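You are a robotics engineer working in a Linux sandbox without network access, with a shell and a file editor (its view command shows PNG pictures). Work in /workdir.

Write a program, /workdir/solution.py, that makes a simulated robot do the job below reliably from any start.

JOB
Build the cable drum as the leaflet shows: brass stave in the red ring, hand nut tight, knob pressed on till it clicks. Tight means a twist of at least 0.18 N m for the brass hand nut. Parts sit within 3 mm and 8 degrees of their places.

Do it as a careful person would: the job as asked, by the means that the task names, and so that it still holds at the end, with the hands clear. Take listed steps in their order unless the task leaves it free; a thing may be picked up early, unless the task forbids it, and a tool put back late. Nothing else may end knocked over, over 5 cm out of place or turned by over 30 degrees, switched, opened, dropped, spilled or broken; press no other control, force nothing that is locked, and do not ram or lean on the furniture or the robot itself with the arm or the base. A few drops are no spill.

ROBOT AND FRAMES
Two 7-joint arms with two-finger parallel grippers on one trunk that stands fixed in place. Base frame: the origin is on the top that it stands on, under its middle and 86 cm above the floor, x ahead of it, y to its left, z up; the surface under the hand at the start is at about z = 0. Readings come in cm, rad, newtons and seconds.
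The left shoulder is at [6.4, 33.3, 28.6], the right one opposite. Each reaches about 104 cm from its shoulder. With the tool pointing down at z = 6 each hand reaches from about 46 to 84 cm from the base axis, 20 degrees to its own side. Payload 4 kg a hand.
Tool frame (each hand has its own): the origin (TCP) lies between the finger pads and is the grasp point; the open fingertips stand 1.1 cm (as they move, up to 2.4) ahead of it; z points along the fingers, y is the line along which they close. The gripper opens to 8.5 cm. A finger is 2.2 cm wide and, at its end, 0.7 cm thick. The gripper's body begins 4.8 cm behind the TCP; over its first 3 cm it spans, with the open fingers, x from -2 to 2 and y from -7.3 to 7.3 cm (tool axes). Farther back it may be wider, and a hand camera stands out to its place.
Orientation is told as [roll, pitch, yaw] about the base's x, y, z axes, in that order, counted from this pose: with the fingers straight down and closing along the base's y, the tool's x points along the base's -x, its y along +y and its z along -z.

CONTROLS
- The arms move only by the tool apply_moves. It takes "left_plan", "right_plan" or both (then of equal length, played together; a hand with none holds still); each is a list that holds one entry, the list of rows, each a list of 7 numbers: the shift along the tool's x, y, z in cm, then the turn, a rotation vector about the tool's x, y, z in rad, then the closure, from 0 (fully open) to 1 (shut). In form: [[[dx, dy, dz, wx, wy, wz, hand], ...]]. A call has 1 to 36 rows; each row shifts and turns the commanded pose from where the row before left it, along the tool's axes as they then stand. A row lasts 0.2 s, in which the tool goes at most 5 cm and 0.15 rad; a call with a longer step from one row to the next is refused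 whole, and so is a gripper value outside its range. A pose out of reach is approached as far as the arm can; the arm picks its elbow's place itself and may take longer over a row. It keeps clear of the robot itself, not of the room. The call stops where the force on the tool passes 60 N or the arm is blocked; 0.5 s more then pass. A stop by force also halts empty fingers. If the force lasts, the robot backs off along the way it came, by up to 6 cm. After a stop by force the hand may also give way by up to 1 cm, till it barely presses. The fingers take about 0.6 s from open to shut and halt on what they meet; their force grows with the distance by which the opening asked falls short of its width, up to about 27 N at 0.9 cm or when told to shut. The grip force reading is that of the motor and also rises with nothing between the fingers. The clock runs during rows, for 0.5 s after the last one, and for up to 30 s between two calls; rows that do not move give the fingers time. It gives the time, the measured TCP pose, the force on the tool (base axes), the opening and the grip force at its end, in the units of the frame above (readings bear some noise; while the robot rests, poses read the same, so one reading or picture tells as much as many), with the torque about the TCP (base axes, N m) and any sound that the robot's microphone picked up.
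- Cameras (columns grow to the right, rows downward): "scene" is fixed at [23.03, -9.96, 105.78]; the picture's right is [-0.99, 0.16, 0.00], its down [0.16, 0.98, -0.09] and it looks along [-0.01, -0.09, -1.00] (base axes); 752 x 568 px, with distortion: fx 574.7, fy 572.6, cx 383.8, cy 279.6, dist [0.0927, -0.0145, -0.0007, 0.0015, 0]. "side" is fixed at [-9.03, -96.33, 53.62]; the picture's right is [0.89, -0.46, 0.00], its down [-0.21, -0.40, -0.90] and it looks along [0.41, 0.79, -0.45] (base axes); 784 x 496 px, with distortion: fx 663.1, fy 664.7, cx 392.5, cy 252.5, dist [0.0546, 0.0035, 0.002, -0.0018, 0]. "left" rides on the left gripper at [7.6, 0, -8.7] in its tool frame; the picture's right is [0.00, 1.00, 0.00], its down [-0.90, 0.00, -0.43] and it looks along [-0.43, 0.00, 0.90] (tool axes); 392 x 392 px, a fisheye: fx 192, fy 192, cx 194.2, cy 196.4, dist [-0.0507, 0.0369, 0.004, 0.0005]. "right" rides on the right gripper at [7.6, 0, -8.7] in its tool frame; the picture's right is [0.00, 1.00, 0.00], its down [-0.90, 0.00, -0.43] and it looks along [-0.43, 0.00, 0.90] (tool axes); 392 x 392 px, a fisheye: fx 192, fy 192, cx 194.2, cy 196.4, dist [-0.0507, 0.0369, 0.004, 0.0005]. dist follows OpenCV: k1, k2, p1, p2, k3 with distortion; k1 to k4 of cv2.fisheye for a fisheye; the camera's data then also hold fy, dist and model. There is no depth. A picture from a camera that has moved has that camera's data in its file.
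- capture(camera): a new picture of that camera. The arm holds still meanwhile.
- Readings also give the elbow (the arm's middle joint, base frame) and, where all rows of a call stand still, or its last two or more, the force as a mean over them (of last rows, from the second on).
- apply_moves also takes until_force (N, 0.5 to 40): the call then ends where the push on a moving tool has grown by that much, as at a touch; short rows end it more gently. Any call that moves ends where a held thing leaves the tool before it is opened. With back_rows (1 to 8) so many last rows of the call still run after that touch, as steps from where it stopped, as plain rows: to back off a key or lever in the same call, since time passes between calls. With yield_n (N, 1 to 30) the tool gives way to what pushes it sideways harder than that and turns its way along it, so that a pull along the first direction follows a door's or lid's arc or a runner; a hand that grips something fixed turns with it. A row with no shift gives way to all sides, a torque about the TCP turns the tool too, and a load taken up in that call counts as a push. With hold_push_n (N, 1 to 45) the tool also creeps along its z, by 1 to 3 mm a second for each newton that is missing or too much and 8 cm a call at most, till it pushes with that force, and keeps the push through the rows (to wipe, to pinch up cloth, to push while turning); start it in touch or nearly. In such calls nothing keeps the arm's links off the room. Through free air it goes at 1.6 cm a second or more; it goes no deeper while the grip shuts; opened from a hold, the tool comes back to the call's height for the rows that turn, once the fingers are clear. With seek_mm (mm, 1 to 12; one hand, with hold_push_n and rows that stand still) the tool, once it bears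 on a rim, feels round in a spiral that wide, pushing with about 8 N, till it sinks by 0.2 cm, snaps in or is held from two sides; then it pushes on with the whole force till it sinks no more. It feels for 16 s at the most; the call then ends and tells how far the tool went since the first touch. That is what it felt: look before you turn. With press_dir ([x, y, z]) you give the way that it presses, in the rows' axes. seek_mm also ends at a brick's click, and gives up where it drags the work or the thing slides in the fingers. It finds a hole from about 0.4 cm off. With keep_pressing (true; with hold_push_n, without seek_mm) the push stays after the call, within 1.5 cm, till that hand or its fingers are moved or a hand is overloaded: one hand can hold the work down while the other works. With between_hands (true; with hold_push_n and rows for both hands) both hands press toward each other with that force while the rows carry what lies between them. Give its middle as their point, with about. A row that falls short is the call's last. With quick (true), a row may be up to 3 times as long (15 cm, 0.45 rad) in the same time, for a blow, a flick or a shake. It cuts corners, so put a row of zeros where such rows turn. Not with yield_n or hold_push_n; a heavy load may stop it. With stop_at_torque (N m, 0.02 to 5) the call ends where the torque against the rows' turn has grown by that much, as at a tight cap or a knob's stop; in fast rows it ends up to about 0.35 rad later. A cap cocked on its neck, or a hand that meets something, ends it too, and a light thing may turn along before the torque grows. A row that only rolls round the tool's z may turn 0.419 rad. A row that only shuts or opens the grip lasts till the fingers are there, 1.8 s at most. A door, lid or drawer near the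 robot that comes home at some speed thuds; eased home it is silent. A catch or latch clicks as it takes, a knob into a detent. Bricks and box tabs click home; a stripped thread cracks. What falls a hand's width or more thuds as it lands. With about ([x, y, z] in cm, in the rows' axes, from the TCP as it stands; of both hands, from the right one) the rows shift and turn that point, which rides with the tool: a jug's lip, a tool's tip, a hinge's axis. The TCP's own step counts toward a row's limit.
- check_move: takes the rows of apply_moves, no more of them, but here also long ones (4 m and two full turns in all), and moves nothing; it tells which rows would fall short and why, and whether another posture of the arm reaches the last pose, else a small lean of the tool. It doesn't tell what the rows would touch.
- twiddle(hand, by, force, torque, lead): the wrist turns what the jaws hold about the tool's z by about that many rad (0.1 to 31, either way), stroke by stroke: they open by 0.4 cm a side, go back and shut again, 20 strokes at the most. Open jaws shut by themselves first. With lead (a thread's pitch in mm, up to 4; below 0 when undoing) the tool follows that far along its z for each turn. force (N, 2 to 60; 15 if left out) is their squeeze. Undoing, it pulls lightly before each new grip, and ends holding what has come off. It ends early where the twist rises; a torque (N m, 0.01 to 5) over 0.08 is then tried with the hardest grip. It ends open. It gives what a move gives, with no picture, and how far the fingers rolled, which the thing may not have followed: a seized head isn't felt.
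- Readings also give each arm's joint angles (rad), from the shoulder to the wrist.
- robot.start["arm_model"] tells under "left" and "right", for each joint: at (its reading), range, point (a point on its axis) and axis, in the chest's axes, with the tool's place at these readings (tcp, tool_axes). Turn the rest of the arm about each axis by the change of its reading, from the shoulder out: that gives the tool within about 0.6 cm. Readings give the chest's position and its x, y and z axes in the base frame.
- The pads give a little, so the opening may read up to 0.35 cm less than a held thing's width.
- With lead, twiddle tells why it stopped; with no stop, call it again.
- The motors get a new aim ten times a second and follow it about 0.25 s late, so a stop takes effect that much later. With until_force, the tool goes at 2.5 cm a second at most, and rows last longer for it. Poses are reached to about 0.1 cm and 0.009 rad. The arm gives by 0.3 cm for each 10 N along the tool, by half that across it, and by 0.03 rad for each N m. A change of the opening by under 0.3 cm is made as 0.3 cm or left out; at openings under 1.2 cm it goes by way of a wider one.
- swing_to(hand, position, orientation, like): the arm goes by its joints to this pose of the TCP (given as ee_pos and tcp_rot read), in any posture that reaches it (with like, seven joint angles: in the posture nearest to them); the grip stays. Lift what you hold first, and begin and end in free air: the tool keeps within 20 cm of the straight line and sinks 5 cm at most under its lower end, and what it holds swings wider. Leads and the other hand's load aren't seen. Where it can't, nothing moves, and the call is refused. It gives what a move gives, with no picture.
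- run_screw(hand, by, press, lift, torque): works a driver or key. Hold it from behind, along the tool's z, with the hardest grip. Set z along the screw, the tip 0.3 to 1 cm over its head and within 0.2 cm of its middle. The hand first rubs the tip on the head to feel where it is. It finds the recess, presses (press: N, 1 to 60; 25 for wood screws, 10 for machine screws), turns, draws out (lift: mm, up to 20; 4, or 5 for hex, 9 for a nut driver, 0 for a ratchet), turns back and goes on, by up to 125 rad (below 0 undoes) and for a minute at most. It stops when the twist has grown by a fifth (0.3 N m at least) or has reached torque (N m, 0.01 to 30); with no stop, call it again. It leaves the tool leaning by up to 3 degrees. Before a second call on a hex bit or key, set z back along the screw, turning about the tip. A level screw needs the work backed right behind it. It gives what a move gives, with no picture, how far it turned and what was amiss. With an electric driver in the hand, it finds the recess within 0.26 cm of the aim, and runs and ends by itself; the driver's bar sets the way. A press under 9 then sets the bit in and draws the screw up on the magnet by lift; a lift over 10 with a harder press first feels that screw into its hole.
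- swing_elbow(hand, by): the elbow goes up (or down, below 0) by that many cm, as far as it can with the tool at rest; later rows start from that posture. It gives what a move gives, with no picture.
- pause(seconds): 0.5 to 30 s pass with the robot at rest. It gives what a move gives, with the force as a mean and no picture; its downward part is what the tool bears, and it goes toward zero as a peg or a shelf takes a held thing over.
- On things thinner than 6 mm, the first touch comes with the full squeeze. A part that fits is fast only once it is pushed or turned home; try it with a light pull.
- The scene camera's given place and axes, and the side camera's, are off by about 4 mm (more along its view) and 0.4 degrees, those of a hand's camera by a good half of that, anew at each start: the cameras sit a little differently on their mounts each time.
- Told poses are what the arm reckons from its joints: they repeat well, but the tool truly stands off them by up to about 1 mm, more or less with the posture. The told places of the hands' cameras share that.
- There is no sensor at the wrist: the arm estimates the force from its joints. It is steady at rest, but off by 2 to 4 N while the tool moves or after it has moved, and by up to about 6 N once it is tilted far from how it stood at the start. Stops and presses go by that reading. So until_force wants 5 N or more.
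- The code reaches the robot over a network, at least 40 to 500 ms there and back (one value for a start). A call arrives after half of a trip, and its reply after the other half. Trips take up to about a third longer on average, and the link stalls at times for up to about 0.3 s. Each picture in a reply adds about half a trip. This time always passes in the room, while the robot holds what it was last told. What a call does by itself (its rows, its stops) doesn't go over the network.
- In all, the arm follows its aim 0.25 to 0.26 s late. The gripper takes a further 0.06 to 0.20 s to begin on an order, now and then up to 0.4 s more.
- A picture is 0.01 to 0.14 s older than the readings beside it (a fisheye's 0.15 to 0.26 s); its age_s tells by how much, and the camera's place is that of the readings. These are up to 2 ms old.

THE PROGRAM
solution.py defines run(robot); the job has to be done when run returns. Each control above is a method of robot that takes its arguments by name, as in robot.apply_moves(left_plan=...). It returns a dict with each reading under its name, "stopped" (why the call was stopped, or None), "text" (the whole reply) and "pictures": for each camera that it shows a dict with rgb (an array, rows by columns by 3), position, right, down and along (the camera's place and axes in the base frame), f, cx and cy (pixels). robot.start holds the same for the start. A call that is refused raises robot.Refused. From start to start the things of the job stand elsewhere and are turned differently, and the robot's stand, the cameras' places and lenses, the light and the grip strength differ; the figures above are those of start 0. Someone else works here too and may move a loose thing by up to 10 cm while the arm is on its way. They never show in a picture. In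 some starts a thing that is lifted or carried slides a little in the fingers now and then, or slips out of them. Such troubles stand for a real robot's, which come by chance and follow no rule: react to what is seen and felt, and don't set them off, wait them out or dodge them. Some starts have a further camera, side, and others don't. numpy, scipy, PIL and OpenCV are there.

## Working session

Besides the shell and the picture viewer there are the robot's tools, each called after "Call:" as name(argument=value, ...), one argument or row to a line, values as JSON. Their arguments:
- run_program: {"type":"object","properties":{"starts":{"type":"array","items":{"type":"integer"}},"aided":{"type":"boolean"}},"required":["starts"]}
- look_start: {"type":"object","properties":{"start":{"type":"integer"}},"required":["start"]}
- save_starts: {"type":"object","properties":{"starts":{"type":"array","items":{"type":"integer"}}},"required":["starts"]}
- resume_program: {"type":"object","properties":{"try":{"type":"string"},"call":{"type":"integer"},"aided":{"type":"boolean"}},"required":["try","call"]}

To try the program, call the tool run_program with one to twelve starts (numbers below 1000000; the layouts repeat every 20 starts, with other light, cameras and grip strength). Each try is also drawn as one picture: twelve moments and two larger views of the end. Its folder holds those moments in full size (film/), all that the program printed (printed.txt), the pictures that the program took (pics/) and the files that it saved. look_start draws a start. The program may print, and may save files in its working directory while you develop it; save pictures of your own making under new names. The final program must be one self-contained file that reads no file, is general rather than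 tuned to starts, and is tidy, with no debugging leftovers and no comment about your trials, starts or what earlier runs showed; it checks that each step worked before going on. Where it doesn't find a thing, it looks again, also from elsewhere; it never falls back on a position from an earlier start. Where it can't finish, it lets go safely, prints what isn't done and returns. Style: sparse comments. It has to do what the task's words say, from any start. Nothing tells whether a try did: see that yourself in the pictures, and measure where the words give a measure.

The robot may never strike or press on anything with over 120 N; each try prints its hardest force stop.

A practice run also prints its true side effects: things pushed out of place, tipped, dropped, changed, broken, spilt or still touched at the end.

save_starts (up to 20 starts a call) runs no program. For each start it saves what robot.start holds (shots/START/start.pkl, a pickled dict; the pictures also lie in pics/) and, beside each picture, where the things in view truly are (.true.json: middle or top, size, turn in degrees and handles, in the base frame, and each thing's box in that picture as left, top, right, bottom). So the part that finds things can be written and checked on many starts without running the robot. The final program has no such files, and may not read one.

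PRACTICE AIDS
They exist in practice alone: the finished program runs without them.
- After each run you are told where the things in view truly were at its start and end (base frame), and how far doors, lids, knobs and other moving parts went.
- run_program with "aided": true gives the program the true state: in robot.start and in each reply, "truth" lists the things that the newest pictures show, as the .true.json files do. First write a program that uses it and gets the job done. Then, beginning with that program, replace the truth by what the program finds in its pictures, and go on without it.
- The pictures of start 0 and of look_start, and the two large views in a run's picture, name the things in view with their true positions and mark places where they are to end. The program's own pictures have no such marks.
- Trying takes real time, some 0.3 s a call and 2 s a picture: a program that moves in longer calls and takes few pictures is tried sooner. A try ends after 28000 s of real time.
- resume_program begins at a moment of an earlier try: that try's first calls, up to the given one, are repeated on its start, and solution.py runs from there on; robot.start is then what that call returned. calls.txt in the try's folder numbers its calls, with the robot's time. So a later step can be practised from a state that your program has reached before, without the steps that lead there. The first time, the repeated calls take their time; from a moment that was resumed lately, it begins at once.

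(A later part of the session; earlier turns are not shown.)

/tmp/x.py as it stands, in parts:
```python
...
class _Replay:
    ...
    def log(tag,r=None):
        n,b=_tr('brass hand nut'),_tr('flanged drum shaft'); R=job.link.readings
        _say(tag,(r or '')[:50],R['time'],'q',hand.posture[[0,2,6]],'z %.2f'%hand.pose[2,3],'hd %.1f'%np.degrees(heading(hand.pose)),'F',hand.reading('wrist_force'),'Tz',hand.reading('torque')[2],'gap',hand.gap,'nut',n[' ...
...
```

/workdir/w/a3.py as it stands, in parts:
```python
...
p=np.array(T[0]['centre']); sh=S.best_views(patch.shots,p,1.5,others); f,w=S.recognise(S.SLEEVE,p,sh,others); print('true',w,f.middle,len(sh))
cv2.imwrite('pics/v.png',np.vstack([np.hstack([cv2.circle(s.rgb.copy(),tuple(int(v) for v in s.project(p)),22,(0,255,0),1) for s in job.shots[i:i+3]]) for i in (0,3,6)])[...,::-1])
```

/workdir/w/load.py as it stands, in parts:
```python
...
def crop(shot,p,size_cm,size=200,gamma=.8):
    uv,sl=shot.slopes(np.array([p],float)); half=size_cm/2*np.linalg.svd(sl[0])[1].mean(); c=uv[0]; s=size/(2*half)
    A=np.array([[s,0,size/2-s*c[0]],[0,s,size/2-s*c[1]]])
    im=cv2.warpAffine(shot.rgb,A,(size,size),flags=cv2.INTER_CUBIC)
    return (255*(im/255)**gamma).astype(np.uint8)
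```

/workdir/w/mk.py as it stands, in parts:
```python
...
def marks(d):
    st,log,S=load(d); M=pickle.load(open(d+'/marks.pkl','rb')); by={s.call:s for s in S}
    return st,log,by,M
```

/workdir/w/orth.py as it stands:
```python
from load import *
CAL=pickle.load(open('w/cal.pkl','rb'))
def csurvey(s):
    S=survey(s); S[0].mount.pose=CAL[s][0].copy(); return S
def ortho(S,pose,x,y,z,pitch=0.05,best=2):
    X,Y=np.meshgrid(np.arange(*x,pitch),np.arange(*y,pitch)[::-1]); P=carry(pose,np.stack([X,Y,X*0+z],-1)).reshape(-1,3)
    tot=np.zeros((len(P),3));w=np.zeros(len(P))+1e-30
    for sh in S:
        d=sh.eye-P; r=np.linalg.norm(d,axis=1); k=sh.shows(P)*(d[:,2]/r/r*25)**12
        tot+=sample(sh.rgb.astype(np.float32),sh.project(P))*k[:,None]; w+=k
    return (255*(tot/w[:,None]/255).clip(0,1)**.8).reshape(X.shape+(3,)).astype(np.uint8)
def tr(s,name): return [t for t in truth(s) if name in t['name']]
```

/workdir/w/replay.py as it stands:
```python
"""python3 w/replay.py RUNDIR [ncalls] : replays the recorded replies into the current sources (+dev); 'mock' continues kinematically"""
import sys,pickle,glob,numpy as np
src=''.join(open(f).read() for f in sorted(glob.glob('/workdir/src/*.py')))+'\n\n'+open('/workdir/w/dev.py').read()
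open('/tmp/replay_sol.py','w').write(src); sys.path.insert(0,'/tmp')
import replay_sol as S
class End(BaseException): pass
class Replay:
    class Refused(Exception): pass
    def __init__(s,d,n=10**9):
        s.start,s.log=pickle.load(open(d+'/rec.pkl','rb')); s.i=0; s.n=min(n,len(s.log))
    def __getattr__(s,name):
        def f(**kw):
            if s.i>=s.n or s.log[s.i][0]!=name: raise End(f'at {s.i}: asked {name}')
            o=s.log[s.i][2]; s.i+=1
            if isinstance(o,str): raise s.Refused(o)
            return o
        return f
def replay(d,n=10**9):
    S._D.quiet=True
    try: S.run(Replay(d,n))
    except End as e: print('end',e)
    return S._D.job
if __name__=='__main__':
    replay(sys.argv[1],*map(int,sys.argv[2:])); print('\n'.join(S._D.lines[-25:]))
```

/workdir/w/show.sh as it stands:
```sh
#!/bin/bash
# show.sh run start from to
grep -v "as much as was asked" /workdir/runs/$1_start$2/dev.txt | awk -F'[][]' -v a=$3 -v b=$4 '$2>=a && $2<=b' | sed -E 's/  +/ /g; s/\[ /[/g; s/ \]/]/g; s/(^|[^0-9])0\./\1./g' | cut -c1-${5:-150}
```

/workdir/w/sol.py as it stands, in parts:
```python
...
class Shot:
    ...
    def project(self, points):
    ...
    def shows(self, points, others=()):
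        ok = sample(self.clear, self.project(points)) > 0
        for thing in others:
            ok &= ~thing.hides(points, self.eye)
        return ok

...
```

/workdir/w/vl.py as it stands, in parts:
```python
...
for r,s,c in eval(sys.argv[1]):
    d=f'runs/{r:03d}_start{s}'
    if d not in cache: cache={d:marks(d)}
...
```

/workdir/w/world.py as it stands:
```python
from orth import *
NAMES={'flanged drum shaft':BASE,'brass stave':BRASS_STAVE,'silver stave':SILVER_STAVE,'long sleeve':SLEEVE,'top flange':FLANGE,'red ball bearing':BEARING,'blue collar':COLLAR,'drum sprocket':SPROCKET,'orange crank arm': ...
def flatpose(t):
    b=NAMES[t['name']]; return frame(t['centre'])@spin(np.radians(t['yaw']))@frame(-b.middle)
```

Call:
run_program(
  starts=[12,13,14,15,16,17,18,19,0,3,7,10],
  aided=true,
)

```text
start 12: the program ran to its end; ended at 1043 s after 500 calls; force stops 0; side effects: none; picture: runs/012_start12/film.png
truly, at the start (base frame, cm): flanged drum shaft middle [38.5, 24.7, 7.4], turned -24.0 degrees; brass stave middle [51.5, 39.6, 4.5], turned -137.0 degrees; silver stave middle [47.3, 35.7, 4.5], turned -137.0 degrees; silver stave middle [51.7, 48.0, 4.5], turned -137.0 degrees; silver stave middle [47.4, 44.0, 4.5], turned -137.0 degrees; silver stave middle [43.2, 40.0, 4.5], turned -137.0 degrees; silver stave middle [55.8, 43.6, 4.5], turned -137.0 degrees; long sleeve middle [44.5, 7.3, 1.3], turned -62.0 degrees; top flange middle [58.0, 32.7, 2.1], turned -137.0 degrees; red ball bearing middle [10.3, 9.7, 1.4], turned 0.0 degrees; blue collar middle [21.8, -2.6, 1.3], turned 0.0 degrees; drum sprocket middle [25.2, 12.3, 1.7], turned -135.0 degrees; orange crank arm middle [16.0, 2.7, 1.9], turned 136.0 degrees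; thick washer middle [19.2, 6.3, 2.0], turned -135.0 degrees; brass hand nut middle [28.7, 4.7, 1.8], turned 18.0 degrees; black crank knob middle [27.9, 17.9, 2.8], turned -10.0 degrees
truly, at the end (base frame, cm): flanged drum shaft middle [38.7, 24.1, 7.4], turned -24.0 degrees; brass stave middle [37.0, 20.3, 3.7], turned -129.0 degrees; silver stave middle [42.9, 24.5, 3.7], turned -99.0 degrees; silver stave middle [36.3, 27.5, 3.7], turned 126.0 degrees; silver stave middle [40.5, 27.9, 3.7], turned 111.0 degrees; silver stave middle [34.6, 23.6, 3.7], turned -144.0 degrees; silver stave middle [41.2, 20.7, 3.7], turned -98.0 degrees; long sleeve middle [38.8, 24.1, 3.7], turned -77.0 degrees; top flange middle [38.7, 24.1, 7.3], turned -84.0 degrees; red ball bearing middle [38.8, 24.0, 8.9], turned 50.0 degrees; blue collar middle [38.7, 24.0, 10.1], turned 9.0 degrees; drum sprocket middle [38.7, 24.1, 11.5], turned -84.0 degrees; orange crank arm middle [41.4, 22.9, 13.5], turned -24.0 degrees; thick washer middle [38.7, 24.1, 13.2], turned -131.0 degrees; brass hand nut middle [38.7, 24.1, 14.2], turned 43.0 degrees; black crank knob middle [44.2, 21.6, 14.8], turned 9.0 degrees
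[249] TROUBLE the hand was stopped on its way up: stopped in row 6 (left hand): the held thing left the tool; the commanded pose i
[261] FOUND bearing [11.74  9.25  1.5 ] from [11.01  8.36  7.91] | err [ 0.04 -0.05 -0.  ] tilt 0.0/0
[332] MAKE ROOM crank arm
[336] TROUBLE the crank arm is not where it was (merit 0.05 gap 2.6)
[348] FOUND crank arm [9.91 3.24 1.45] from [16.02  2.52  1.8 ] | err [ 0.01 -0.06 -0.05] tilt 0.0/0 dyaw 0.6
[452] NIP 0.43 q7 -1.12
[459] TOP hand nut 0.02
[495] TOP knob 0.17
calls 500 sim 1042.6 real 2268 robot 2028

start 13: the program ran to its end; ended at 1373 s after 569 calls; force stops 0; side effects: none; picture: runs/012_start13/film.png
truly, at the start (base frame, cm): flanged drum shaft middle [36.1, 26.7, 7.4], turned 146.0 degrees; brass stave middle [50.2, 39.6, 4.5], turned -135.0 degrees; silver stave middle [46.0, 35.5, 4.5], turned -135.0 degrees; silver stave middle [50.1, 47.9, 4.5], turned -135.0 degrees; silver stave middle [45.9, 43.9, 4.5], turned -135.0 degrees; silver stave middle [41.8, 39.8, 4.5], turned -135.0 degrees; silver stave middle [54.3, 43.7, 4.5], turned -135.0 degrees; long sleeve middle [27.0, 23.9, 1.3], turned 136.0 degrees; top flange middle [58.9, 24.8, 2.1], turned -54.0 degrees; red ball bearing middle [12.7, 11.8, 1.5], turned -49.0 degrees; blue collar middle [12.3, 3.1, 0.7], turned -43.0 degrees; drum sprocket middle [25.2, 12.3, 1.7], turned -135.0 degrees; orange crank arm middle [33.0, 1.8, 3.3], turned -135.0 degrees; thick washer middle [19.2, 6.3, 2.0], turned -135.0 degrees; brass hand nut middle [28.3, -4.5, 1.8], turned -163.0 degrees; black crank knob middle [33.2, 19.5, 1.8], turned 134.0 degrees
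truly, at the end (base frame, cm): flanged drum shaft middle [36.1, 26.6, 7.4], turned 146.0 degrees; brass stave middle [38.5, 30.0, 3.7], turned 116.0 degrees; silver stave middle [31.9, 26.8, 3.7], turned -109.0 degrees; silver stave middle [37.9, 22.7, 3.7], turned -139.0 degrees; silver stave middle [33.8, 23.1, 3.7], turned -124.0 degrees; silver stave middle [40.3, 26.3, 3.7], turned -139.0 degrees; silver stave middle [34.3, 30.3, 3.7], turned -109.0 degrees; long sleeve middle [36.1, 26.6, 3.7], turned -156.0 degrees; top flange middle [36.1, 26.5, 7.3], turned 25.0 degrees; red ball bearing middle [36.0, 26.5, 8.9], turned -38.0 degrees; blue collar middle [36.1, 26.5, 10.1], turned -33.0 degrees; drum sprocket middle [36.1, 26.5, 11.5], turned -95.0 degrees; orange crank arm middle [33.7, 28.2, 13.5], turned 145.0 degrees; thick washer middle [36.1, 26.5, 13.2], turned -110.0 degrees; brass hand nut middle [36.1, 26.6, 14.2], turned -118.0 degrees; black crank knob middle [32.9, 19.5, 1.8], turned 135.0 degrees
Stopped: the knob is not in sight. Not done: knob.
[427] NIP 0.50 q7 -1.01
[434] TOP hand nut -0.01
[446] TROUBLE the knob does not lie as was thought (merit 0.25 gap 4.83)
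[453] TROUBLE the knob is not where it was (merit 0.19 gap 4.83)
[568] TROUBLE the knob is not in sight (merit 0.10 gap 4.83)
calls 569 sim 1372.8 real 3012 robot 2620

start 14: the program ran to its end; ended at 1146 s after 604 calls; force stops 0; side effects: none; picture: runs/012_start14/film.png
truly, at the start (base frame, cm): flanged drum shaft middle [36.7, 25.0, 7.4], turned -55.0 degrees; brass stave middle [51.0, 42.0, 4.5], turned -132.0 degrees; silver stave middle [47.1, 37.6, 4.5], turned -132.0 degrees; silver stave middle [50.4, 50.3, 4.5], turned -132.0 degrees; silver stave middle [46.5, 46.0, 4.5], turned -132.0 degrees; silver stave middle [42.6, 41.6, 4.5], turned -132.0 degrees; silver stave middle [54.8, 46.3, 4.5], turned -132.0 degrees; long sleeve middle [21.8, 21.0, 3.5], turned 40.0 degrees; top flange middle [60.9, 28.9, 2.1], turned 132.0 degrees; red ball bearing middle [9.1, 2.4, 0.5], turned 13.0 degrees; blue collar middle [29.1, 5.4, 1.7], turned 138.0 degrees; drum sprocket middle [26.3, 11.5, 1.7], turned -133.0 degrees; orange crank arm middle [34.5, 1.3, 3.3], turned -133.0 degrees; thick washer middle [20.5, 5.3, 2.0], turned -133.0 degrees; brass hand nut middle [25.4, -5.3, 1.2], turned -176.0 degrees; black crank knob middle [26.6, 18.7, 2.8], turned -121.0 degrees
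truly, at the end (base frame, cm): flanged drum shaft middle [35.3, 24.8, 7.4], turned -57.0 degrees; brass stave middle [31.8, 22.5, 3.7], turned -132.0 degrees; silver stave middle [39.0, 22.9, 3.7], turned 122.0 degrees; silver stave middle [35.1, 29.0, 3.7], turned 124.0 degrees; silver stave middle [38.8, 27.1, 3.7], turned 32.0 degrees; silver stave middle [31.6, 26.7, 3.7], turned 153.0 degrees; silver stave middle [35.5, 20.5, 3.7], turned -103.0 degrees; long sleeve middle [35.3, 24.8, 3.7], turned 73.0 degrees; top flange middle [35.3, 24.7, 7.3], turned 3.0 degrees; red ball bearing middle [35.3, 24.7, 8.9], turned 1.0 degrees; blue collar middle [35.3, 24.8, 10.1], turned -174.0 degrees; drum sprocket middle [35.3, 24.8, 11.5], turned -118.0 degrees; orange crank arm middle [36.8, 22.4, 13.5], turned -58.0 degrees; thick washer middle [35.3, 24.8, 13.2], turned -73.0 degrees; brass hand nut middle [35.3, 24.8, 14.2], turned 172.0 degrees; black crank knob middle [38.5, 19.7, 14.8], turned -120.0 degrees
[43] FOUND hand nut [25.38 -5.25  1.21] from [25.37 -5.33  1.11] | err [-0.02  0.05  0.01] tilt 39.6/39
[262]  drum d [0. 0.] 0.0 sup 0.30 NOT SEEN | err [ 0.1  -0.03 -0.05] tilt 0.0/0 dyaw 0.4
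[269] DRUM FOUND moved 0.04 | err [ 0.09  0.01 -0.05] tilt 0.0/0 dyaw 0.4
[275]  drum d [0. 0.] 0.0 sup 0.32 NOT SEEN | err [ 0.04  0.11 -0.05] tilt 0.0/0 dyaw 0.4
[484]  drum d [0. 0.] 0.0 sup 0.37 NOT SEEN | err [-0.02 -0.07 -0.05] tilt 0.0/0 dyaw 0.4
[491] DRUM FOUND moved 0.07 | err [ 0.03 -0.01 -0.05] tilt 0.0/0 dyaw 0.4
[525] NIP 0.06 q7 3.06
[545] NIP 0.42 q7 -0.90
calls 604 sim 1146.2 real 2684 robot 2557

start 15: the program ran to its end; ended at 1116 s after 543 calls; force stops 0; side effects: none; picture: runs/012_start15/film.png
truly, at the start (base frame, cm): flanged drum shaft middle [33.1, 28.8, 7.4], turned -40.0 degrees; brass stave middle [52.5, 40.2, 4.5], turned -132.0 degrees; silver stave middle [48.6, 35.9, 4.5], turned -132.0 degrees; silver stave middle [51.9, 48.6, 4.5], turned -132.0 degrees; silver stave middle [48.1, 44.3, 4.5], turned -132.0 degrees; silver stave middle [44.2, 40.0, 4.5], turned -132.0 degrees; silver stave middle [56.4, 44.5, 4.5], turned -132.0 degrees; long sleeve middle [24.1, 21.5, 3.5], turned 94.0 degrees; top flange middle [53.9, 27.0, 2.1], turned -130.0 degrees; red ball bearing middle [21.7, -1.3, 1.3], turned 30.0 degrees; blue collar middle [9.8, 10.2, 1.3], turned -43.0 degrees; drum sprocket middle [25.3, 13.3, 1.7], turned -137.0 degrees; orange crank arm middle [32.8, 2.5, 3.3], turned -137.0 degrees; thick washer middle [19.1, 7.5, 2.0], turned -137.0 degrees; brass hand nut middle [13.5, 3.0, 0.8], turned 156.0 degrees; black crank knob middle [31.2, 10.6, 2.8], turned 43.0 degrees
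truly, at the end (base frame, cm): flanged drum shaft middle [33.0, 28.8, 7.4], turned -40.0 degrees; brass stave middle [30.2, 25.6, 3.7], turned -115.0 degrees; silver stave middle [37.1, 28.1, 3.7], turned -130.0 degrees; silver stave middle [31.5, 32.8, 3.7], turned -161.0 degrees; silver stave middle [35.7, 32.0, 3.7], turned 111.0 degrees; silver stave middle [28.8, 29.5, 3.7], turned -130.0 degrees; silver stave middle [34.4, 24.9, 3.7], turned 170.0 degrees; long sleeve middle [32.9, 28.8, 3.7], turned 99.0 degrees; top flange middle [32.9, 28.8, 7.3], turned -100.0 degrees; red ball bearing middle [33.0, 28.8, 8.9], turned 98.0 degrees; blue collar middle [33.0, 28.9, 10.1], turned -108.0 degrees; drum sprocket middle [32.9, 28.8, 11.5], turned -100.0 degrees; orange crank arm middle [35.3, 26.9, 13.3], turned -40.0 degrees; thick washer middle [33.0, 28.8, 13.4], turned -100.0 degrees; brass hand nut middle [13.5, 3.0, 0.8], turned 156.0 degrees; black crank knob middle [31.2, 10.6, 2.8], turned 43.0 degrees
Stopped: the hand nut is not where it was. Not done: hand nut, knob.
[42] FOUND bearing [21.65 -1.21  1.1 ] from [21.62 -1.25  1.41] | err [-0.05  0.09 -0.2 ] tilt 26.5/28
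[363] TROUBLE the hand nut is not where it was (merit 0.15 gap 5.01)
[375] FOUND hand nut [13.46  3.12  0.8 ] from [13.43  3.12  0.8 ] | err [-0.04  0.12 -0.  ] tilt 0.0/0
[379] TROUBLE the hand nut is not where it was (merit 0.16 gap 5.01)
[391] FOUND hand nut [13.45  3.14  0.8 ] from [13.46  3.12  0.8 ] | err [-0.05  0.14 -0.  ] tilt 0.0/0
[395] TROUBLE the hand nut is not where it was (merit 0.17 gap 5.01)
[407] FOUND hand nut [13.46  3.15  0.8 ] from [13.45  3.14  0.8 ] | err [-0.04  0.15 -0.  ] tilt 0.0/0
[411] TROUBLE the hand nut is not where it was (merit 0.18 gap 5.01)
calls 543 sim 1115.9 real 2069 robot 1756

start 16: the program ran to its end; ended at 511 s after 200 calls; force stops 0; side effects: none; picture: runs/012_start16/film.png
truly, at the start (base frame, cm): flanged drum shaft middle [38.0, 25.4, 7.4], turned 67.0 degrees; brass stave middle [50.7, 42.0, 4.5], turned -138.0 degrees; silver stave middle [46.3, 38.1, 4.5], turned -138.0 degrees; silver stave middle [51.0, 50.4, 4.5], turned -138.0 degrees; silver stave middle [46.7, 46.5, 4.5], turned -138.0 degrees; silver stave middle [42.3, 42.6, 4.5], turned -138.0 degrees; silver stave middle [55.0, 45.9, 4.5], turned -138.0 degrees; long sleeve middle [28.7, 17.1, 3.5], turned -17.0 degrees; top flange middle [61.3, 28.1, 1.9], turned 35.0 degrees; red ball bearing middle [15.7, 17.6, 1.3], turned 90.0 degrees; blue collar middle [34.2, 1.5, 1.7], turned 134.0 degrees; drum sprocket middle [25.2, 12.3, 1.7], turned -135.0 degrees; orange crank arm middle [19.3, -3.6, 2.0], turned -129.0 degrees; thick washer middle [19.2, 6.3, 2.0], turned -135.0 degrees; brass hand nut middle [24.7, -6.6, 0.8], turned 75.0 degrees; black crank knob middle [40.2, 14.9, 1.4], turned -60.0 degrees
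truly, at the end (base frame, cm): flanged drum shaft middle [38.0, 25.3, 7.4], turned 67.0 degrees; brass stave middle [50.7, 42.0, 4.5], turned -138.0 degrees; silver stave middle [46.4, 38.2, 4.5], turned -147.0 degrees; silver stave middle [51.0, 50.4, 4.5], turned -138.0 degrees; silver stave middle [46.7, 46.5, 4.5], turned -138.0 degrees; silver stave middle [42.3, 42.6, 4.5], turned -138.0 degrees; silver stave middle [41.3, 27.9, 3.7], turned -158.0 degrees; long sleeve middle [38.0, 25.3, 3.7], turned 7.0 degrees; top flange middle [61.3, 28.1, 1.9], turned 35.0 degrees; red ball bearing middle [15.7, 17.6, 1.3], turned 90.0 degrees; blue collar middle [34.2, 1.5, 1.7], turned 134.0 degrees; drum sprocket middle [25.2, 12.3, 1.7], turned -135.0 degrees; orange crank arm middle [19.3, -3.6, 2.0], turned -129.0 degrees; thick washer middle [19.2, 6.3, 2.0], turned -135.0 degrees; brass hand nut middle [24.7, -6.6, 0.8], turned 75.0 degrees; black crank knob middle [40.2, 14.9, 1.4], turned -60.0 degrees
Stopped: the silver stave is not in sight. Not done: silver stave, silver stave, silver stave, silver stave, brass stave, top flange, bearing, collar, sprocket, crank arm, washer, hand nut, knob.
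[89] TROUBLE the hand was stopped on its way up: stopped in row 5 (left hand): the held thing left the tool; the commanded pose is
[199] TROUBLE the silver stave is not in sight (merit 0.09 gap 0.0)
calls 200 sim 511.3 real 1099 robot 812

start 17: the program ran to its end; ended at 1017 s after 461 calls; force stops 0; side effects: none; picture: runs/012_start17/film.png
truly, at the start (base frame, cm): flanged drum shaft middle [32.2, 22.9, 7.4], turned -23.0 degrees; brass stave middle [48.7, 36.2, 4.5], turned -133.0 degrees; silver stave middle [44.8, 32.0, 4.5], turned -133.0 degrees; silver stave middle [48.3, 44.5, 4.5], turned -133.0 degrees; silver stave middle [44.3, 40.3, 4.5], turned -133.0 degrees; silver stave middle [40.4, 36.1, 4.5], turned -133.0 degrees; silver stave middle [52.7, 40.4, 4.5], turned -133.0 degrees; long sleeve middle [35.7, 9.4, 1.3], turned 135.0 degrees; top flange middle [60.0, 23.3, 2.0], turned -129.0 degrees; red ball bearing middle [10.1, -2.1, 0.5], turned 21.0 degrees; blue collar middle [14.9, 13.9, 1.7], turned 54.0 degrees; drum sprocket middle [21.6, 8.8, 1.7], turned -135.0 degrees; orange crank arm middle [29.5, -1.8, 3.3], turned -135.0 degrees; thick washer middle [15.6, 2.8, 2.0], turned -135.0 degrees; brass hand nut middle [18.0, -4.3, 1.8], turned -8.0 degrees; black crank knob middle [27.6, 6.3, 2.8], turned 45.0 degrees
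truly, at the end (base frame, cm): flanged drum shaft middle [32.2, 22.9, 7.4], turned -23.0 degrees; brass stave middle [30.5, 19.0, 3.7], turned 158.0 degrees; silver stave middle [36.4, 23.5, 3.7], turned 143.0 degrees; silver stave middle [28.0, 22.4, 3.7], turned -112.0 degrees; silver stave middle [33.8, 26.8, 3.7], turned 172.0 degrees; silver stave middle [29.7, 26.3, 3.7], turned -127.0 degrees; silver stave middle [34.7, 19.6, 3.7], turned -173.0 degrees; long sleeve middle [32.1, 22.9, 3.7], turned 144.0 degrees; top flange middle [32.2, 22.9, 7.3], turned 157.0 degrees; red ball bearing middle [32.2, 22.9, 8.9], turned 43.0 degrees; blue collar middle [32.2, 22.9, 10.1], turned 76.0 degrees; drum sprocket middle [32.2, 22.9, 11.5], turned -83.0 degrees; orange crank arm middle [34.8, 21.8, 13.5], turned -24.0 degrees; thick washer middle [32.1, 22.9, 13.2], turned -83.0 degrees; brass hand nut middle [32.2, 22.9, 14.2], turned 34.0 degrees; black crank knob middle [37.7, 20.5, 14.8], turned 81.0 degrees
[42] FOUND bearing [10.13 -2.14  0.5 ] from [10.15 -2.12  0.5 ] | err [ 0.03 -0.04 -0.  ] tilt 0.0/0
[414] NIP 0.33 q7 -0.68
[421] TOP hand nut -0.04
[457] TOP knob 0.09
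calls 461 sim 1017.1 real 2464 robot 2156

start 18: the program ran to its end; ended at 1052 s after 561 calls; force stops 0; side effects: none; picture: runs/012_start18/film.png
truly, at the start (base frame, cm): flanged drum shaft middle [34.9, 28.5, 7.4], turned 2.0 degrees; brass stave middle [53.4, 39.3, 4.5], turned -135.0 degrees; silver stave middle [49.3, 35.2, 4.5], turned -135.0 degrees; silver stave middle [53.2, 47.7, 4.5], turned -135.0 degrees; silver stave middle [49.1, 43.5, 4.5], turned -135.0 degrees; silver stave middle [45.0, 39.4, 4.5], turned -135.0 degrees; silver stave middle [57.5, 43.4, 4.5], turned -135.0 degrees; long sleeve middle [26.1, 23.7, 1.3], turned 141.0 degrees; top flange middle [60.1, 32.6, 2.1], turned -135.0 degrees; red ball bearing middle [18.5, 14.8, 1.5], turned -135.0 degrees; blue collar middle [12.3, 8.8, 1.7], turned -180.0 degrees; drum sprocket middle [25.2, 12.3, 1.7], turned -135.0 degrees; orange crank arm middle [27.4, 3.2, 2.5], turned 178.0 degrees; thick washer middle [19.2, 6.3, 2.0], turned -135.0 degrees; brass hand nut middle [15.7, -0.6, 0.8], turned -63.0 degrees; black crank knob middle [22.5, 22.3, 2.8], turned -61.0 degrees
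truly, at the end (base frame, cm): flanged drum shaft middle [33.2, 28.0, 7.4], turned 0.0 degrees; brass stave middle [33.3, 23.8, 3.7], turned -134.0 degrees; silver stave middle [36.9, 30.1, 3.7], turned 135.0 degrees; silver stave middle [29.6, 25.8, 3.7], turned -135.0 degrees; silver stave middle [33.3, 32.2, 3.7], turned 179.0 degrees; silver stave middle [29.6, 30.1, 3.7], turned -180.0 degrees; silver stave middle [36.9, 25.9, 3.7], turned -120.0 degrees; long sleeve middle [33.2, 27.9, 3.7], turned 133.0 degrees; top flange middle [33.2, 28.0, 7.3], turned -119.0 degrees; red ball bearing middle [33.3, 28.0, 8.9], turned -135.0 degrees; blue collar middle [33.2, 28.0, 10.1], turned -179.0 degrees; drum sprocket middle [33.2, 28.0, 11.5], turned -120.0 degrees; orange crank arm middle [36.1, 28.0, 13.5], turned 0.0 degrees; thick washer middle [33.2, 28.0, 13.2], turned -120.0 degrees; brass hand nut middle [33.2, 28.0, 14.2], turned -11.0 degrees; black crank knob middle [39.2, 28.0, 14.8], turned -52.0 degrees
[490] NIP 0.00 q7 3.06
[511] NIP 0.48 q7 -0.77
[518] TOP hand nut -0.03
[556] TOP knob 0.12
calls 561 sim 1052.4 real 2676 robot 2369

start 19: the program ran to its end; ended at 1148 s after 496 calls; force stops 0; side effects: none; picture: runs/012_start19/film.png
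truly, at the start (base frame, cm): flanged drum shaft middle [37.6, 25.3, 7.4], turned 23.0 degrees; brass stave middle [49.0, 42.4, 4.5], turned -138.0 degrees; silver stave middle [44.7, 38.5, 4.5], turned -138.0 degrees; silver stave middle [49.3, 50.7, 4.5], turned -138.0 degrees; silver stave middle [45.0, 46.9, 4.5], turned -138.0 degrees; silver stave middle [40.7, 43.0, 4.5], turned -138.0 degrees; silver stave middle [53.3, 46.3, 4.5], turned -138.0 degrees; long sleeve middle [27.6, 23.7, 1.3], turned 135.0 degrees; top flange middle [55.3, 35.3, 2.1], turned -138.0 degrees; red ball bearing middle [12.3, 1.5, 0.5], turned -52.0 degrees; blue collar middle [9.2, 11.2, 1.3], turned -170.0 degrees; drum sprocket middle [30.3, 14.3, 1.7], turned -139.0 degrees; orange crank arm middle [22.1, 9.2, 2.5], turned -169.0 degrees; thick washer middle [19.2, 6.3, 2.0], turned -135.0 degrees; brass hand nut middle [18.4, -2.1, 0.8], turned 23.0 degrees; black crank knob middle [40.0, 16.4, 1.5], turned 5.0 degrees
truly, at the end (base frame, cm): flanged drum shaft middle [37.6, 25.2, 7.4], turned 23.0 degrees; brass stave middle [39.2, 21.4, 3.7], turned -142.0 degrees; silver stave middle [40.1, 28.6, 3.7], turned -142.0 degrees; silver stave middle [33.4, 25.8, 3.7], turned -143.0 degrees; silver stave middle [36.0, 29.1, 3.7], turned -128.0 degrees; silver stave middle [35.0, 21.8, 3.7], turned -143.0 degrees; silver stave middle [41.8, 24.7, 3.7], turned 173.0 degrees; long sleeve middle [37.5, 25.2, 3.7], turned 109.0 degrees; top flange middle [37.6, 25.2, 7.3], turned -98.0 degrees; red ball bearing middle [37.6, 25.2, 8.9], turned -39.0 degrees; blue collar middle [37.6, 25.2, 10.1], turned -88.0 degrees; drum sprocket middle [37.5, 25.2, 11.5], turned -98.0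 degrees; orange crank arm middle [40.2, 26.3, 13.5], turned 22.0 degrees; thick washer middle [37.5, 25.2, 13.2], turned -101.0 degrees; brass hand nut middle [37.6, 25.2, 14.2], turned 77.0 degrees; black crank knob middle [43.1, 27.5, 14.8], turned -91.0 degrees
[314] TROUBLE the crank arm is not where it was (merit 0.08 gap 4.19)
[320] FOUND crank arm [20.71  8.13  2.45] from [22.13  9.22  2.45] | err [ 0.01 -0.07 -0.05] tilt 0.0/0 dyaw 0.1
[348] TROUBLE the washer is not where it was (merit 0.06 gap 4.46)
[354] FOUND washer [17.98  6.09  1.98] from [19.18  6.3   2.  ] | err [-0.02 -0.01 -0.02] tilt 0.0/0
[446] NIP 0.48 q7 -0.70
[453] TOP hand nut -0.04
[492] TOP knob 0.10
calls 496 sim 1147.4 real 2560 robot 2316

start 0: the program ran to its end; ended at 986 s after 474 calls; force stops 0; side effects: none; picture: runs/012_start0/film.png
truly, at the start (base frame, cm): flanged drum shaft middle [32.2, -15.1, 7.4], turned 31.0 degrees; brass stave middle [28.6, 4.5, 4.5], turned -90.0 degrees; silver stave middle [28.6, -1.3, 4.5], turned -90.0 degrees; silver stave middle [22.6, 10.3, 4.5], turned -90.0 degrees; silver stave middle [22.6, 4.5, 4.5], turned -90.0 degrees; silver stave middle [22.6, -1.3, 4.5], turned -90.0 degrees; silver stave middle [28.6, 10.3, 4.5], turned -90.0 degrees; long sleeve middle [22.6, -30.7, 3.5], turned -90.0 degrees; top flange middle [38.1, 4.5, 2.1], turned -90.0 degrees; red ball bearing middle [26.1, -47.4, 0.5], turned 111.0 degrees; blue collar middle [22.5, -36.1, 1.7], turned 70.0 degrees; drum sprocket middle [29.1, -33.5, 1.7], turned -90.0 degrees; orange crank arm middle [37.1, -49.9, 1.5], turned 47.0 degrees; thick washer middle [29.1, -42.0, 2.0], turned -90.0 degrees; brass hand nut middle [35.6, -40.5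, 1.8], turned 90.0 degrees; black crank knob middle [40.2, -29.1, 2.8], turned 59.0 degrees
truly, at the end (base frame, cm): flanged drum shaft middle [31.2, -16.2, 7.4], turned 34.0 degrees; brass stave middle [33.5, -19.8, 3.7], turned -86.0 degrees; silver stave middle [33.0, -12.4, 3.7], turned -55.0 degrees; silver stave middle [27.0, -16.5, 3.7], turned -176.0 degrees; silver stave middle [28.8, -12.7, 3.7], turned 169.0 degrees; silver stave middle [29.4, -20.0, 3.7], turned -86.0 degrees; silver stave middle [35.4, -15.9, 3.7], turned -101.0 degrees; long sleeve middle [31.2, -16.2, 3.7], turned -162.0 degrees; top flange middle [31.2, -16.3, 7.3], turned -86.0 degrees; red ball bearing middle [31.2, -16.2, 8.9], turned 134.0 degrees; blue collar middle [31.2, -16.3, 10.1], turned 15.0 degrees; drum sprocket middle [31.2, -16.3, 11.5], turned -146.0 degrees; orange crank arm middle [33.6, -14.6, 13.5], turned 34.0 degrees; thick washer middle [31.1, -16.3, 13.2], turned -71.0 degrees; brass hand nut middle [31.2, -16.2, 14.2], turned 123.0 degrees; black crank knob middle [36.1, -12.9, 14.8], turned 92.0 degrees
[407] NIP -0.07 q7 -3.07
[428] NIP 0.35 q7 0.77
[435] TOP hand nut -0.02
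[471] TOP knob 0.11
calls 474 sim 985.8 real 2167 robot 2001

start 3: the program ran to its end; ended at 1386 s after 603 calls; force stops 0; side effects: none; picture: runs/012_start3/film.png
truly, at the start (base frame, cm): flanged drum shaft middle [36.9, 19.3, 7.4], turned -127.0 degrees; brass stave middle [49.1, 35.2, 4.5], turned -133.0 degrees; silver stave middle [45.1, 31.0, 4.5], turned -133.0 degrees; silver stave middle [48.7, 43.5, 4.5], turned -133.0 degrees; silver stave middle [44.7, 39.3, 4.5], turned -133.0 degrees; silver stave middle [40.7, 35.1, 4.5], turned -133.0 degrees; silver stave middle [53.0, 39.4, 4.5], turned -133.0 degrees; long sleeve middle [17.2, 23.6, 1.3], turned 5.0 degrees; top flange middle [62.7, 31.9, 2.1], turned 44.0 degrees; red ball bearing middle [10.6, 11.7, 1.3], turned -86.0 degrees; blue collar middle [9.1, 0.2, 0.7], turned 172.0 degrees; drum sprocket middle [22.9, 8.4, 1.7], turned -65.0 degrees; orange crank arm middle [16.4, -2.4, 2.5], turned -121.0 degrees; thick washer middle [15.4, 1.2, 2.0], turned -132.0 degrees; brass hand nut middle [21.6, -7.6, 1.8], turned 176.0 degrees; black crank knob middle [43.6, 7.7, 1.5], turned -100.0 degrees
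truly, at the end (base frame, cm): flanged drum shaft middle [35.2, 19.5, 7.4], turned -126.0 degrees; brass stave middle [31.8, 21.9, 3.7], turned -141.0 degrees; silver stave middle [34.8, 15.3, 3.7], turned -51.0 degrees; silver stave middle [39.0, 21.2, 3.7], turned 129.0 degrees; silver stave middle [38.6, 17.0, 3.7], turned -141.0 degrees; silver stave middle [35.7, 23.6, 3.7], turned 84.0 degrees; silver stave middle [31.4, 17.8, 3.7], turned -141.0 degrees; long sleeve middle [35.3, 19.5, 3.7], turned 29.0 degrees; top flange middle [35.3, 19.5, 7.3], turned 54.0 degrees; red ball bearing middle [35.3, 19.5, 8.9], turned 2.0 degrees; drum sprocket middle [35.3, 19.5, 11.5], turned -6.0 degrees; orange crank arm middle [33.6, 17.1, 13.5], turned -126.0 degrees; brass hand nut middle [35.2, 19.5, 14.2], turned -148.0 degrees; black crank knob middle [31.8, 14.6, 14.8], turned -154.0 degrees; nut middle [46.1, -8.3, 37.6], turned 57.0 degrees; steel test plate middle [-3.5, -20.5, 0.3], turned 45.0 degrees
[42] FOUND sprocket [22.84  8.4   1.65] from [22.82  8.39  1.65] | err [-0.06  0.   -0.05] tilt 0.0/0 dyaw -0.5
[251] TROUBLE the hand was stopped on its way up: stopped in row 4 (left hand): the held thing left the tool; the commanded pose i
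[311] FOUND bearing [10.05 11.42  1.19] from [34.1  45.14  0.81] | err [-0.05 -0.08 -0.01] tilt 24.3/24
[334] MAKE ROOM collar
[369] FOUND collar [35.79  7.59  0.68] from [35.77  7.51  0.66] | err [-0.01 -0.01 -0.02] tilt 0.0/0
[532] NIP -0.11 q7 3.06
[554] NIP 0.33 q7 -0.78
[561] TOP hand nut -0.02
calls 603 sim 1386.3 real 2947 robot 2606

start 7: the program ran to its end; ended at 358 s after 150 calls; force stops 0; side effects: none; picture: runs/012_start7/film.png
truly, at the start (base frame, cm): flanged drum shaft middle [30.5, -15.9, 7.4], turned -178.0 degrees; brass stave middle [30.7, 3.7, 4.5], turned -92.0 degrees; silver stave middle [30.5, -2.1, 4.5], turned -92.0 degrees; silver stave middle [24.9, 9.7, 4.5], turned -92.0 degrees; silver stave middle [24.7, 3.9, 4.5], turned -92.0 degrees; silver stave middle [24.5, -1.9, 4.5], turned -92.0 degrees; silver stave middle [30.9, 9.5, 4.5], turned -92.0 degrees; long sleeve middle [23.4, -26.5, 1.3], turned -170.0 degrees; top flange middle [40.2, 3.4, 2.1], turned -92.0 degrees; red ball bearing middle [19.5, -46.4, 1.5], turned -53.0 degrees; blue collar middle [34.7, -48.1, 1.2], turned -119.0 degrees; drum sprocket middle [22.6, -37.9, 1.7], turned 170.0 degrees; orange crank arm middle [40.5, -42.5, 2.9], turned -48.0 degrees; thick washer middle [27.8, -44.5, 2.0], turned -79.0 degrees; brass hand nut middle [26.4, -50.3, 0.8], turned -137.0 degrees; black crank knob middle [26.5, -25.7, 1.5], turned 10.0 degrees
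truly, at the end (base frame, cm): flanged drum shaft middle [30.5, -15.9, 7.4], turned -178.0 degrees; brass stave middle [30.7, 3.7, 4.5], turned -92.0 degrees; silver stave middle [30.5, -2.1, 4.5], turned -92.0 degrees; silver stave middle [24.9, 9.7, 4.5], turned -92.0 degrees; silver stave middle [24.7, 3.9, 4.5], turned -92.0 degrees; silver stave middle [24.5, -1.9, 4.5], turned -92.0 degrees; silver stave middle [30.9, 9.5, 4.5], turned -92.0 degrees; long sleeve middle [23.4, -26.5, 1.3], turned -170.0 degrees; top flange middle [40.2, 3.4, 2.1], turned -92.0 degrees; red ball bearing middle [19.5, -46.4, 1.5], turned -53.0 degrees; blue collar middle [34.7, -48.1, 1.2], turned -119.0 degrees; drum sprocket middle [22.6, -37.9, 1.7], turned 170.0 degrees; orange crank arm middle [40.5, -42.5, 2.9], turned -48.0 degrees; thick washer middle [27.8, -44.5, 2.0], turned -79.0 degrees; brass hand nut middle [26.4, -50.3, 0.8], turned -137.0 degrees; black crank knob middle [26.5, -25.7, 1.5], turned 10.0 degrees
Stopped: the knob is not in sight. Not done: sleeve, silver stave, silver stave, silver stave, silver stave, silver stave, brass stave, top flange, bearing, collar, sprocket, crank arm, washer, hand nut, knob.
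[149] TROUBLE the knob is not in sight (merit 0.13 gap 8.51)
calls 150 sim 358.1 real 712 robot 463

start 10: the program ran to its end; ended at 1256 s after 515 calls; force stops 0; side effects: none; picture: runs/012_start10/film.png
truly, at the start (base frame, cm): flanged drum shaft middle [31.1, 28.9, 7.4], turned 56.0 degrees; brass stave middle [49.3, 38.2, 4.5], turned -136.0 degrees; silver stave middle [45.2, 34.2, 4.5], turned -136.0 degrees; silver stave middle [49.3, 46.6, 4.5], turned -136.0 degrees; silver stave middle [45.1, 42.5, 4.5], turned -136.0 degrees; silver stave middle [41.0, 38.5, 4.5], turned -136.0 degrees; silver stave middle [53.5, 42.3, 4.5], turned -136.0 degrees; long sleeve middle [19.4, 26.1, 1.3], turned 43.0 degrees; top flange middle [57.7, 24.5, 2.1], turned -68.0 degrees; red ball bearing middle [16.4, 13.3, 1.5], turned -122.0 degrees; blue collar middle [10.5, 11.4, 1.7], turned -32.0 degrees; drum sprocket middle [25.2, 12.3, 1.7], turned -135.0 degrees; orange crank arm middle [21.0, -3.1, 1.5], turned -44.0 degrees; thick washer middle [19.2, 6.3, 2.0], turned -135.0 degrees; brass hand nut middle [11.7, 4.4, 0.8], turned -31.0 degrees; black crank knob middle [41.2, 6.1, 1.8], turned -83.0 degrees
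truly, at the end (base frame, cm): flanged drum shaft middle [31.1, 28.8, 7.4], turned 56.0 degrees; brass stave middle [34.7, 26.5, 3.7], turned -124.0 degrees; silver stave middle [31.4, 33.0, 3.7], turned -154.0 degrees; silver stave middle [30.9, 24.7, 3.7], turned -139.0 degrees; silver stave middle [27.4, 27.0, 3.7], turned -139.0 degrees; silver stave middle [27.7, 31.2, 3.7], turned -139.0 degrees; silver stave middle [35.0, 30.7, 3.7], turned -139.0 degrees; long sleeve middle [31.2, 28.8, 3.7], turned 63.0 degrees; top flange middle [31.1, 28.8, 7.3], turned 176.0 degrees; red ball bearing middle [31.2, 28.8, 8.9], turned -63.0 degrees; blue collar middle [31.2, 28.8, 10.1], turned 24.0 degrees; drum sprocket middle [31.2, 28.8, 11.5], turned -125.0 degrees; orange crank arm middle [32.8, 31.2, 13.5], turned 55.0 degrees; thick washer middle [31.1, 28.8, 13.2], turned -94.0 degrees; brass hand nut middle [31.1, 28.8, 14.2], turned 177.0 degrees; black crank knob middle [34.5, 33.8, 14.8], turned -41.0 degrees
[235] TROUBLE the hand was stopped on its way up: stopped in row 6 (left hand): the held thing left the tool; the commanded pose i
[248] FOUND bearing [16.53 13.41  1.5 ] from [16.46 13.32  9.3 ] | err [ 0.03  0.01 -0.  ] tilt 0.0/0
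[318] MAKE ROOM crank arm
[339] FOUND crank arm [41.02 17.73  1.45] from [41.1  17.68  1.44] | err [-0.08  0.03 -0.05] tilt 0.0/0 dyaw -0.5
[401] TROUBLE the hand was stopped on its way up: stopped in row 6 (left hand): the held thing left the tool; the commanded pose i
[413] FOUND hand nut [14.33  1.32  0.8 ] from [11.76  4.41  7.99] | err [-0.07 -0.08 -0.  ] tilt 0.0/0
[467] NIP 0.39 q7 -0.97
[474] TOP hand nut -0.01
calls 515 sim 1255.2 real 2936 robot 2453
```

```bash
cd /workdir; cat w/mk.py; w/show.sh 012 13 436 470; echo; w/show.sh 012 15 355 385; echo; w/show.sh 012 16 78 200; echo; w/show.sh 012 7 0 200
```

```text
from world import *
BODY={b.name:b for b in NAMES.values()}
def marks(d):
    st,log,S=load(d); M=pickle.load(open(d+'/marks.pkl','rb')); by={s.call:s for s in S}
    return st,log,by,M
[441] crank d [.12 -.06] -.6 sup .65 | err [.2 -.08 .05] tilt .0/0 dyaw .3
[441] TAKE knob [33.21 19.57 1.76] tilt 153 cost 8.8 lean -105 w 3.0/4.8 left t 979.7
[446] part d [-.65 -.21 -.] merit .25 sup .46 | err [-.34 -.14 -.04] tilt 153.3/161
[446] TROUBLE the knob does not lie as was thought (merit .25 gap 4.83)
[446] TAKE knob [32.56 19.36 1.76] tilt 153 cost 7.2 lean -105 w 3.0/4.8 left t 999.5
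[450] part d [.29 .24 .] merit .26 sup .46 | err [-.05 .1 -.04] tilt 153.2/161
[453] TROUBLE the knob is not where it was (merit .19 gap 4.83)

[355] down to [.02 -.03 .12] F [-.4 .4 .2] 
[359] drum d [-.11 -.01] .0 sup .44 | err [-.2 -.05 -.05] tilt .0/0 dyaw -.2
[359] seated washer True dz .66 merit .42; higher dz .75 merit .42 | err [-.2 -.05 .47] tilt .0/7
[359] TAKE hand nut [13.43 3.12 .8] tilt 0 cost 1.7 lean 0 w 3.2/5.0 left t 745.2
[363] TROUBLE the hand nut is not where it was (merit .15 gap 5.01)
[375] FOUND hand nut [13.46 3.12 .8] from [13.43 3.12 .8] | err [-.04 .12 -.] tilt .0/0
[375] TAKE hand nut [13.46 3.12 .8] tilt 0 cost 1.6 lean 0 w 3.2/5.0 left t 778.0
[379] TROUBLE the hand nut is not where it was (merit .16 gap 5.01)

[78] drum d [-. -.01] -.2 sup .62 | err [.06 .13 -.05] tilt .0/0 dyaw -.2
[78] seated silver stave True dz -.26 merit .38; higher dz -.24 merit .37 | err [.12 .05 -.26] tilt .1/0
[78] TAKE silver stave [46.38 38.23 4.5] tilt 0 cost 1.3 lean 0 w 1.4/3.2 left t 157.1
[82] part d [-.02 -.02 -.] merit .31 sup .50 | err [.07 .11 -.] tilt .0/0
[85] part d [-.01 .01 -.] merit .33 sup .50 | err [.06 .12 -.] tilt .0/0
[89] stopped stopped in row 5 (left hand): the held thing left the tool; the commanded pose is now the measured o
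[89] TROUBLE the hand was stopped on its way up: stopped in row 5 (left hand): the held thing left the tool; the commanded pose is now the measured on
[199] TROUBLE the silver stave is not in sight (merit .09 gap .0)

[149] TROUBLE the knob is not in sight (merit .13 gap 8.51)
```

```bash
cd /workdir && cat w/world.py w/a4.py | head -120; cat > w/crop.py <<'E'
from mk import *
# crop.py "[(run,start,name,[calls] or (a,b))]" : crops around the true place of a thing in the shots that show it best
ims=[]
for r,s,name,calls in eval(sys.argv[1]):
    d=f'runs/{r:03d}_start{s}'; st,log,by,M=marks(d); row=[]
    mount=M[-1][2] if M else None
    C=[]
    for i,sh in by.items():
        if i<0 or not (calls[0]<=i+1<=calls[1]): continue
        if mount is not None: sh.mount.pose=mount
        T=[t for t in log[i][2].get('truth',[]) if t['name']==name]
        if len(calls)>2: T=[t for t in T if np.linalg.norm(np.subtract(t['centre'][:2],calls[2]))<2]
        if T and sh.shows(np.array([T[0]['centre']]))[0]: C.append((np.linalg.norm(sh.eye-T[0]['centre']),i,T[0]))
    for dist,i,t in sorted(C,key=lambda c:c[0])[:5]:
        sh=by[i]; cc=sh.project(np.array(t['centre'])); size=260; half=5*192/dist; k=size/2/half
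        A=np.array([[k,0,size/2-k*cc[0]],[0,k,size/2-k*cc[1]]]); im=np.ascontiguousarray(cv2.warpAffine(sh.rgb,A,(size,size),flags=cv2.INTER_CUBIC))
        cv2.putText(im,f'{s}:{i+1} d{dist:.0f} t{t["tilt"]}',(3,14),0,.5,(255,255,0),1); row.append(im)
    while len(row)<5: row.append(np.zeros((260,260,3),np.uint8))
    ims.append(np.hstack(row))
cv2.imwrite('pics/v.png',np.vstack(ims)[...,::-1])
E
python3 w/crop.py "[(12,13,'black crank knob',(440,480)),(12,15,'brass hand nut',(360,400)),(12,16,'silver stave',(90,200,(46.4,38.2))),(12,7,'black crank knob',(0,150))]"
```

```text
from orth import *
NAMES={'flanged drum shaft':BASE,'brass stave':BRASS_STAVE,'silver stave':SILVER_STAVE,'long sleeve':SLEEVE,'top flange':FLANGE,'red ball bearing':BEARING,'blue collar':COLLAR,'drum sprocket':SPROCKET,'orange crank arm':CRANK,'thick washer':WASHER,'brass hand nut':NUT,'black crank knob':KNOB}
def flatpose(t):
    b=NAMES[t['name']]; return frame(t['centre'])@spin(np.radians(t['yaw']))@frame(-b.middle)
from replay import *
from multiprocessing import Pool
import cv2
S._D.quiet=True
def surround(f,shots,others):
    tot=cnt=1e-6
    for sh in shots:
        hull=S.carry(f.pose,f.body.hull); uv=sh.project(hull); m=np.zeros(sh.clear.shape,np.uint8)
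        cv2.fillConvexPoly(m,cv2.convexHull(np.rint(uv).astype(np.int32)),1)
        r=max(2,int(round(.9*sh.focal[0]/np.linalg.norm(f.middle-sh.eye))))
        ring=(cv2.dilate(m,None,iterations=r)>0)&(cv2.dilate(m,None,iterations=max(1,r//3))==0)&(sh.without([t for t in others if t.body not in (S.SMALL_TRAY,S.STAVE_TRAY)])>0)
        t=sh.tones[ring]; tot+=(S.likeness(t,S.WOOD)>.15).sum(); cnt+=len(t)
    return tot/cnt
def one(d):
    R=S._D.R=S.Recorder(Replay(d)); job=S.Job(R); job.get_bearings(); patch=job.find_trays(); out=[]
    truth={t['name']:t for n,k,o in [(0,0,R.start)]+R.log if not isinstance(o,str) for t in o.get('truth') or []}
    for body in (S.FLANGE, S.CRANK, S.COLLAR, S.BEARING, S.NUT, S.SPROCKET, S.KNOB,S.SLEEVE):
        t=[t for n,t in truth.items() if S._NAMES.get(n) is body][0]
        others=job.known(); masked=[x for x in others if x.body not in (S.SMALL_TRAY,S.STAVE_TRAY)]
        sp,sc=patch.spots(*S.TELLTALES[body],masked); C=[]
        for k,(p,c) in enumerate(zip(sp[:10],sc)):
            sh=S.best_views(patch.shots,p,S.TELLTALES[body][1],others)
            if not sh or c/max(sc[0],.02)<.2: continue
            f,w=S.recognise(body,p,sh,others); e=np.linalg.norm(f.middle-t['centre'])
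            C.append((f,w,e)); out.append((d,body.name,k,c,c/max(sc[0],.02),w,e,surround(f,sh,others),len(sh),S.local(job.leaflet,f.middle)-S.local(job.leaflet,job.base.middle)*(0,1,0)))
        good=[c for c in C if c[2]<1]
        if good: job.loose.append(max(good,key=lambda c:c[1])[0])
    return out
if __name__=='__main__':
    with Pool(2) as p: O=sum(p.map(one,sorted(glob.glob('runs/010_start*')),1),[])
    pickle.dump(O,open('/tmp/cands.pkl','wb'))
```

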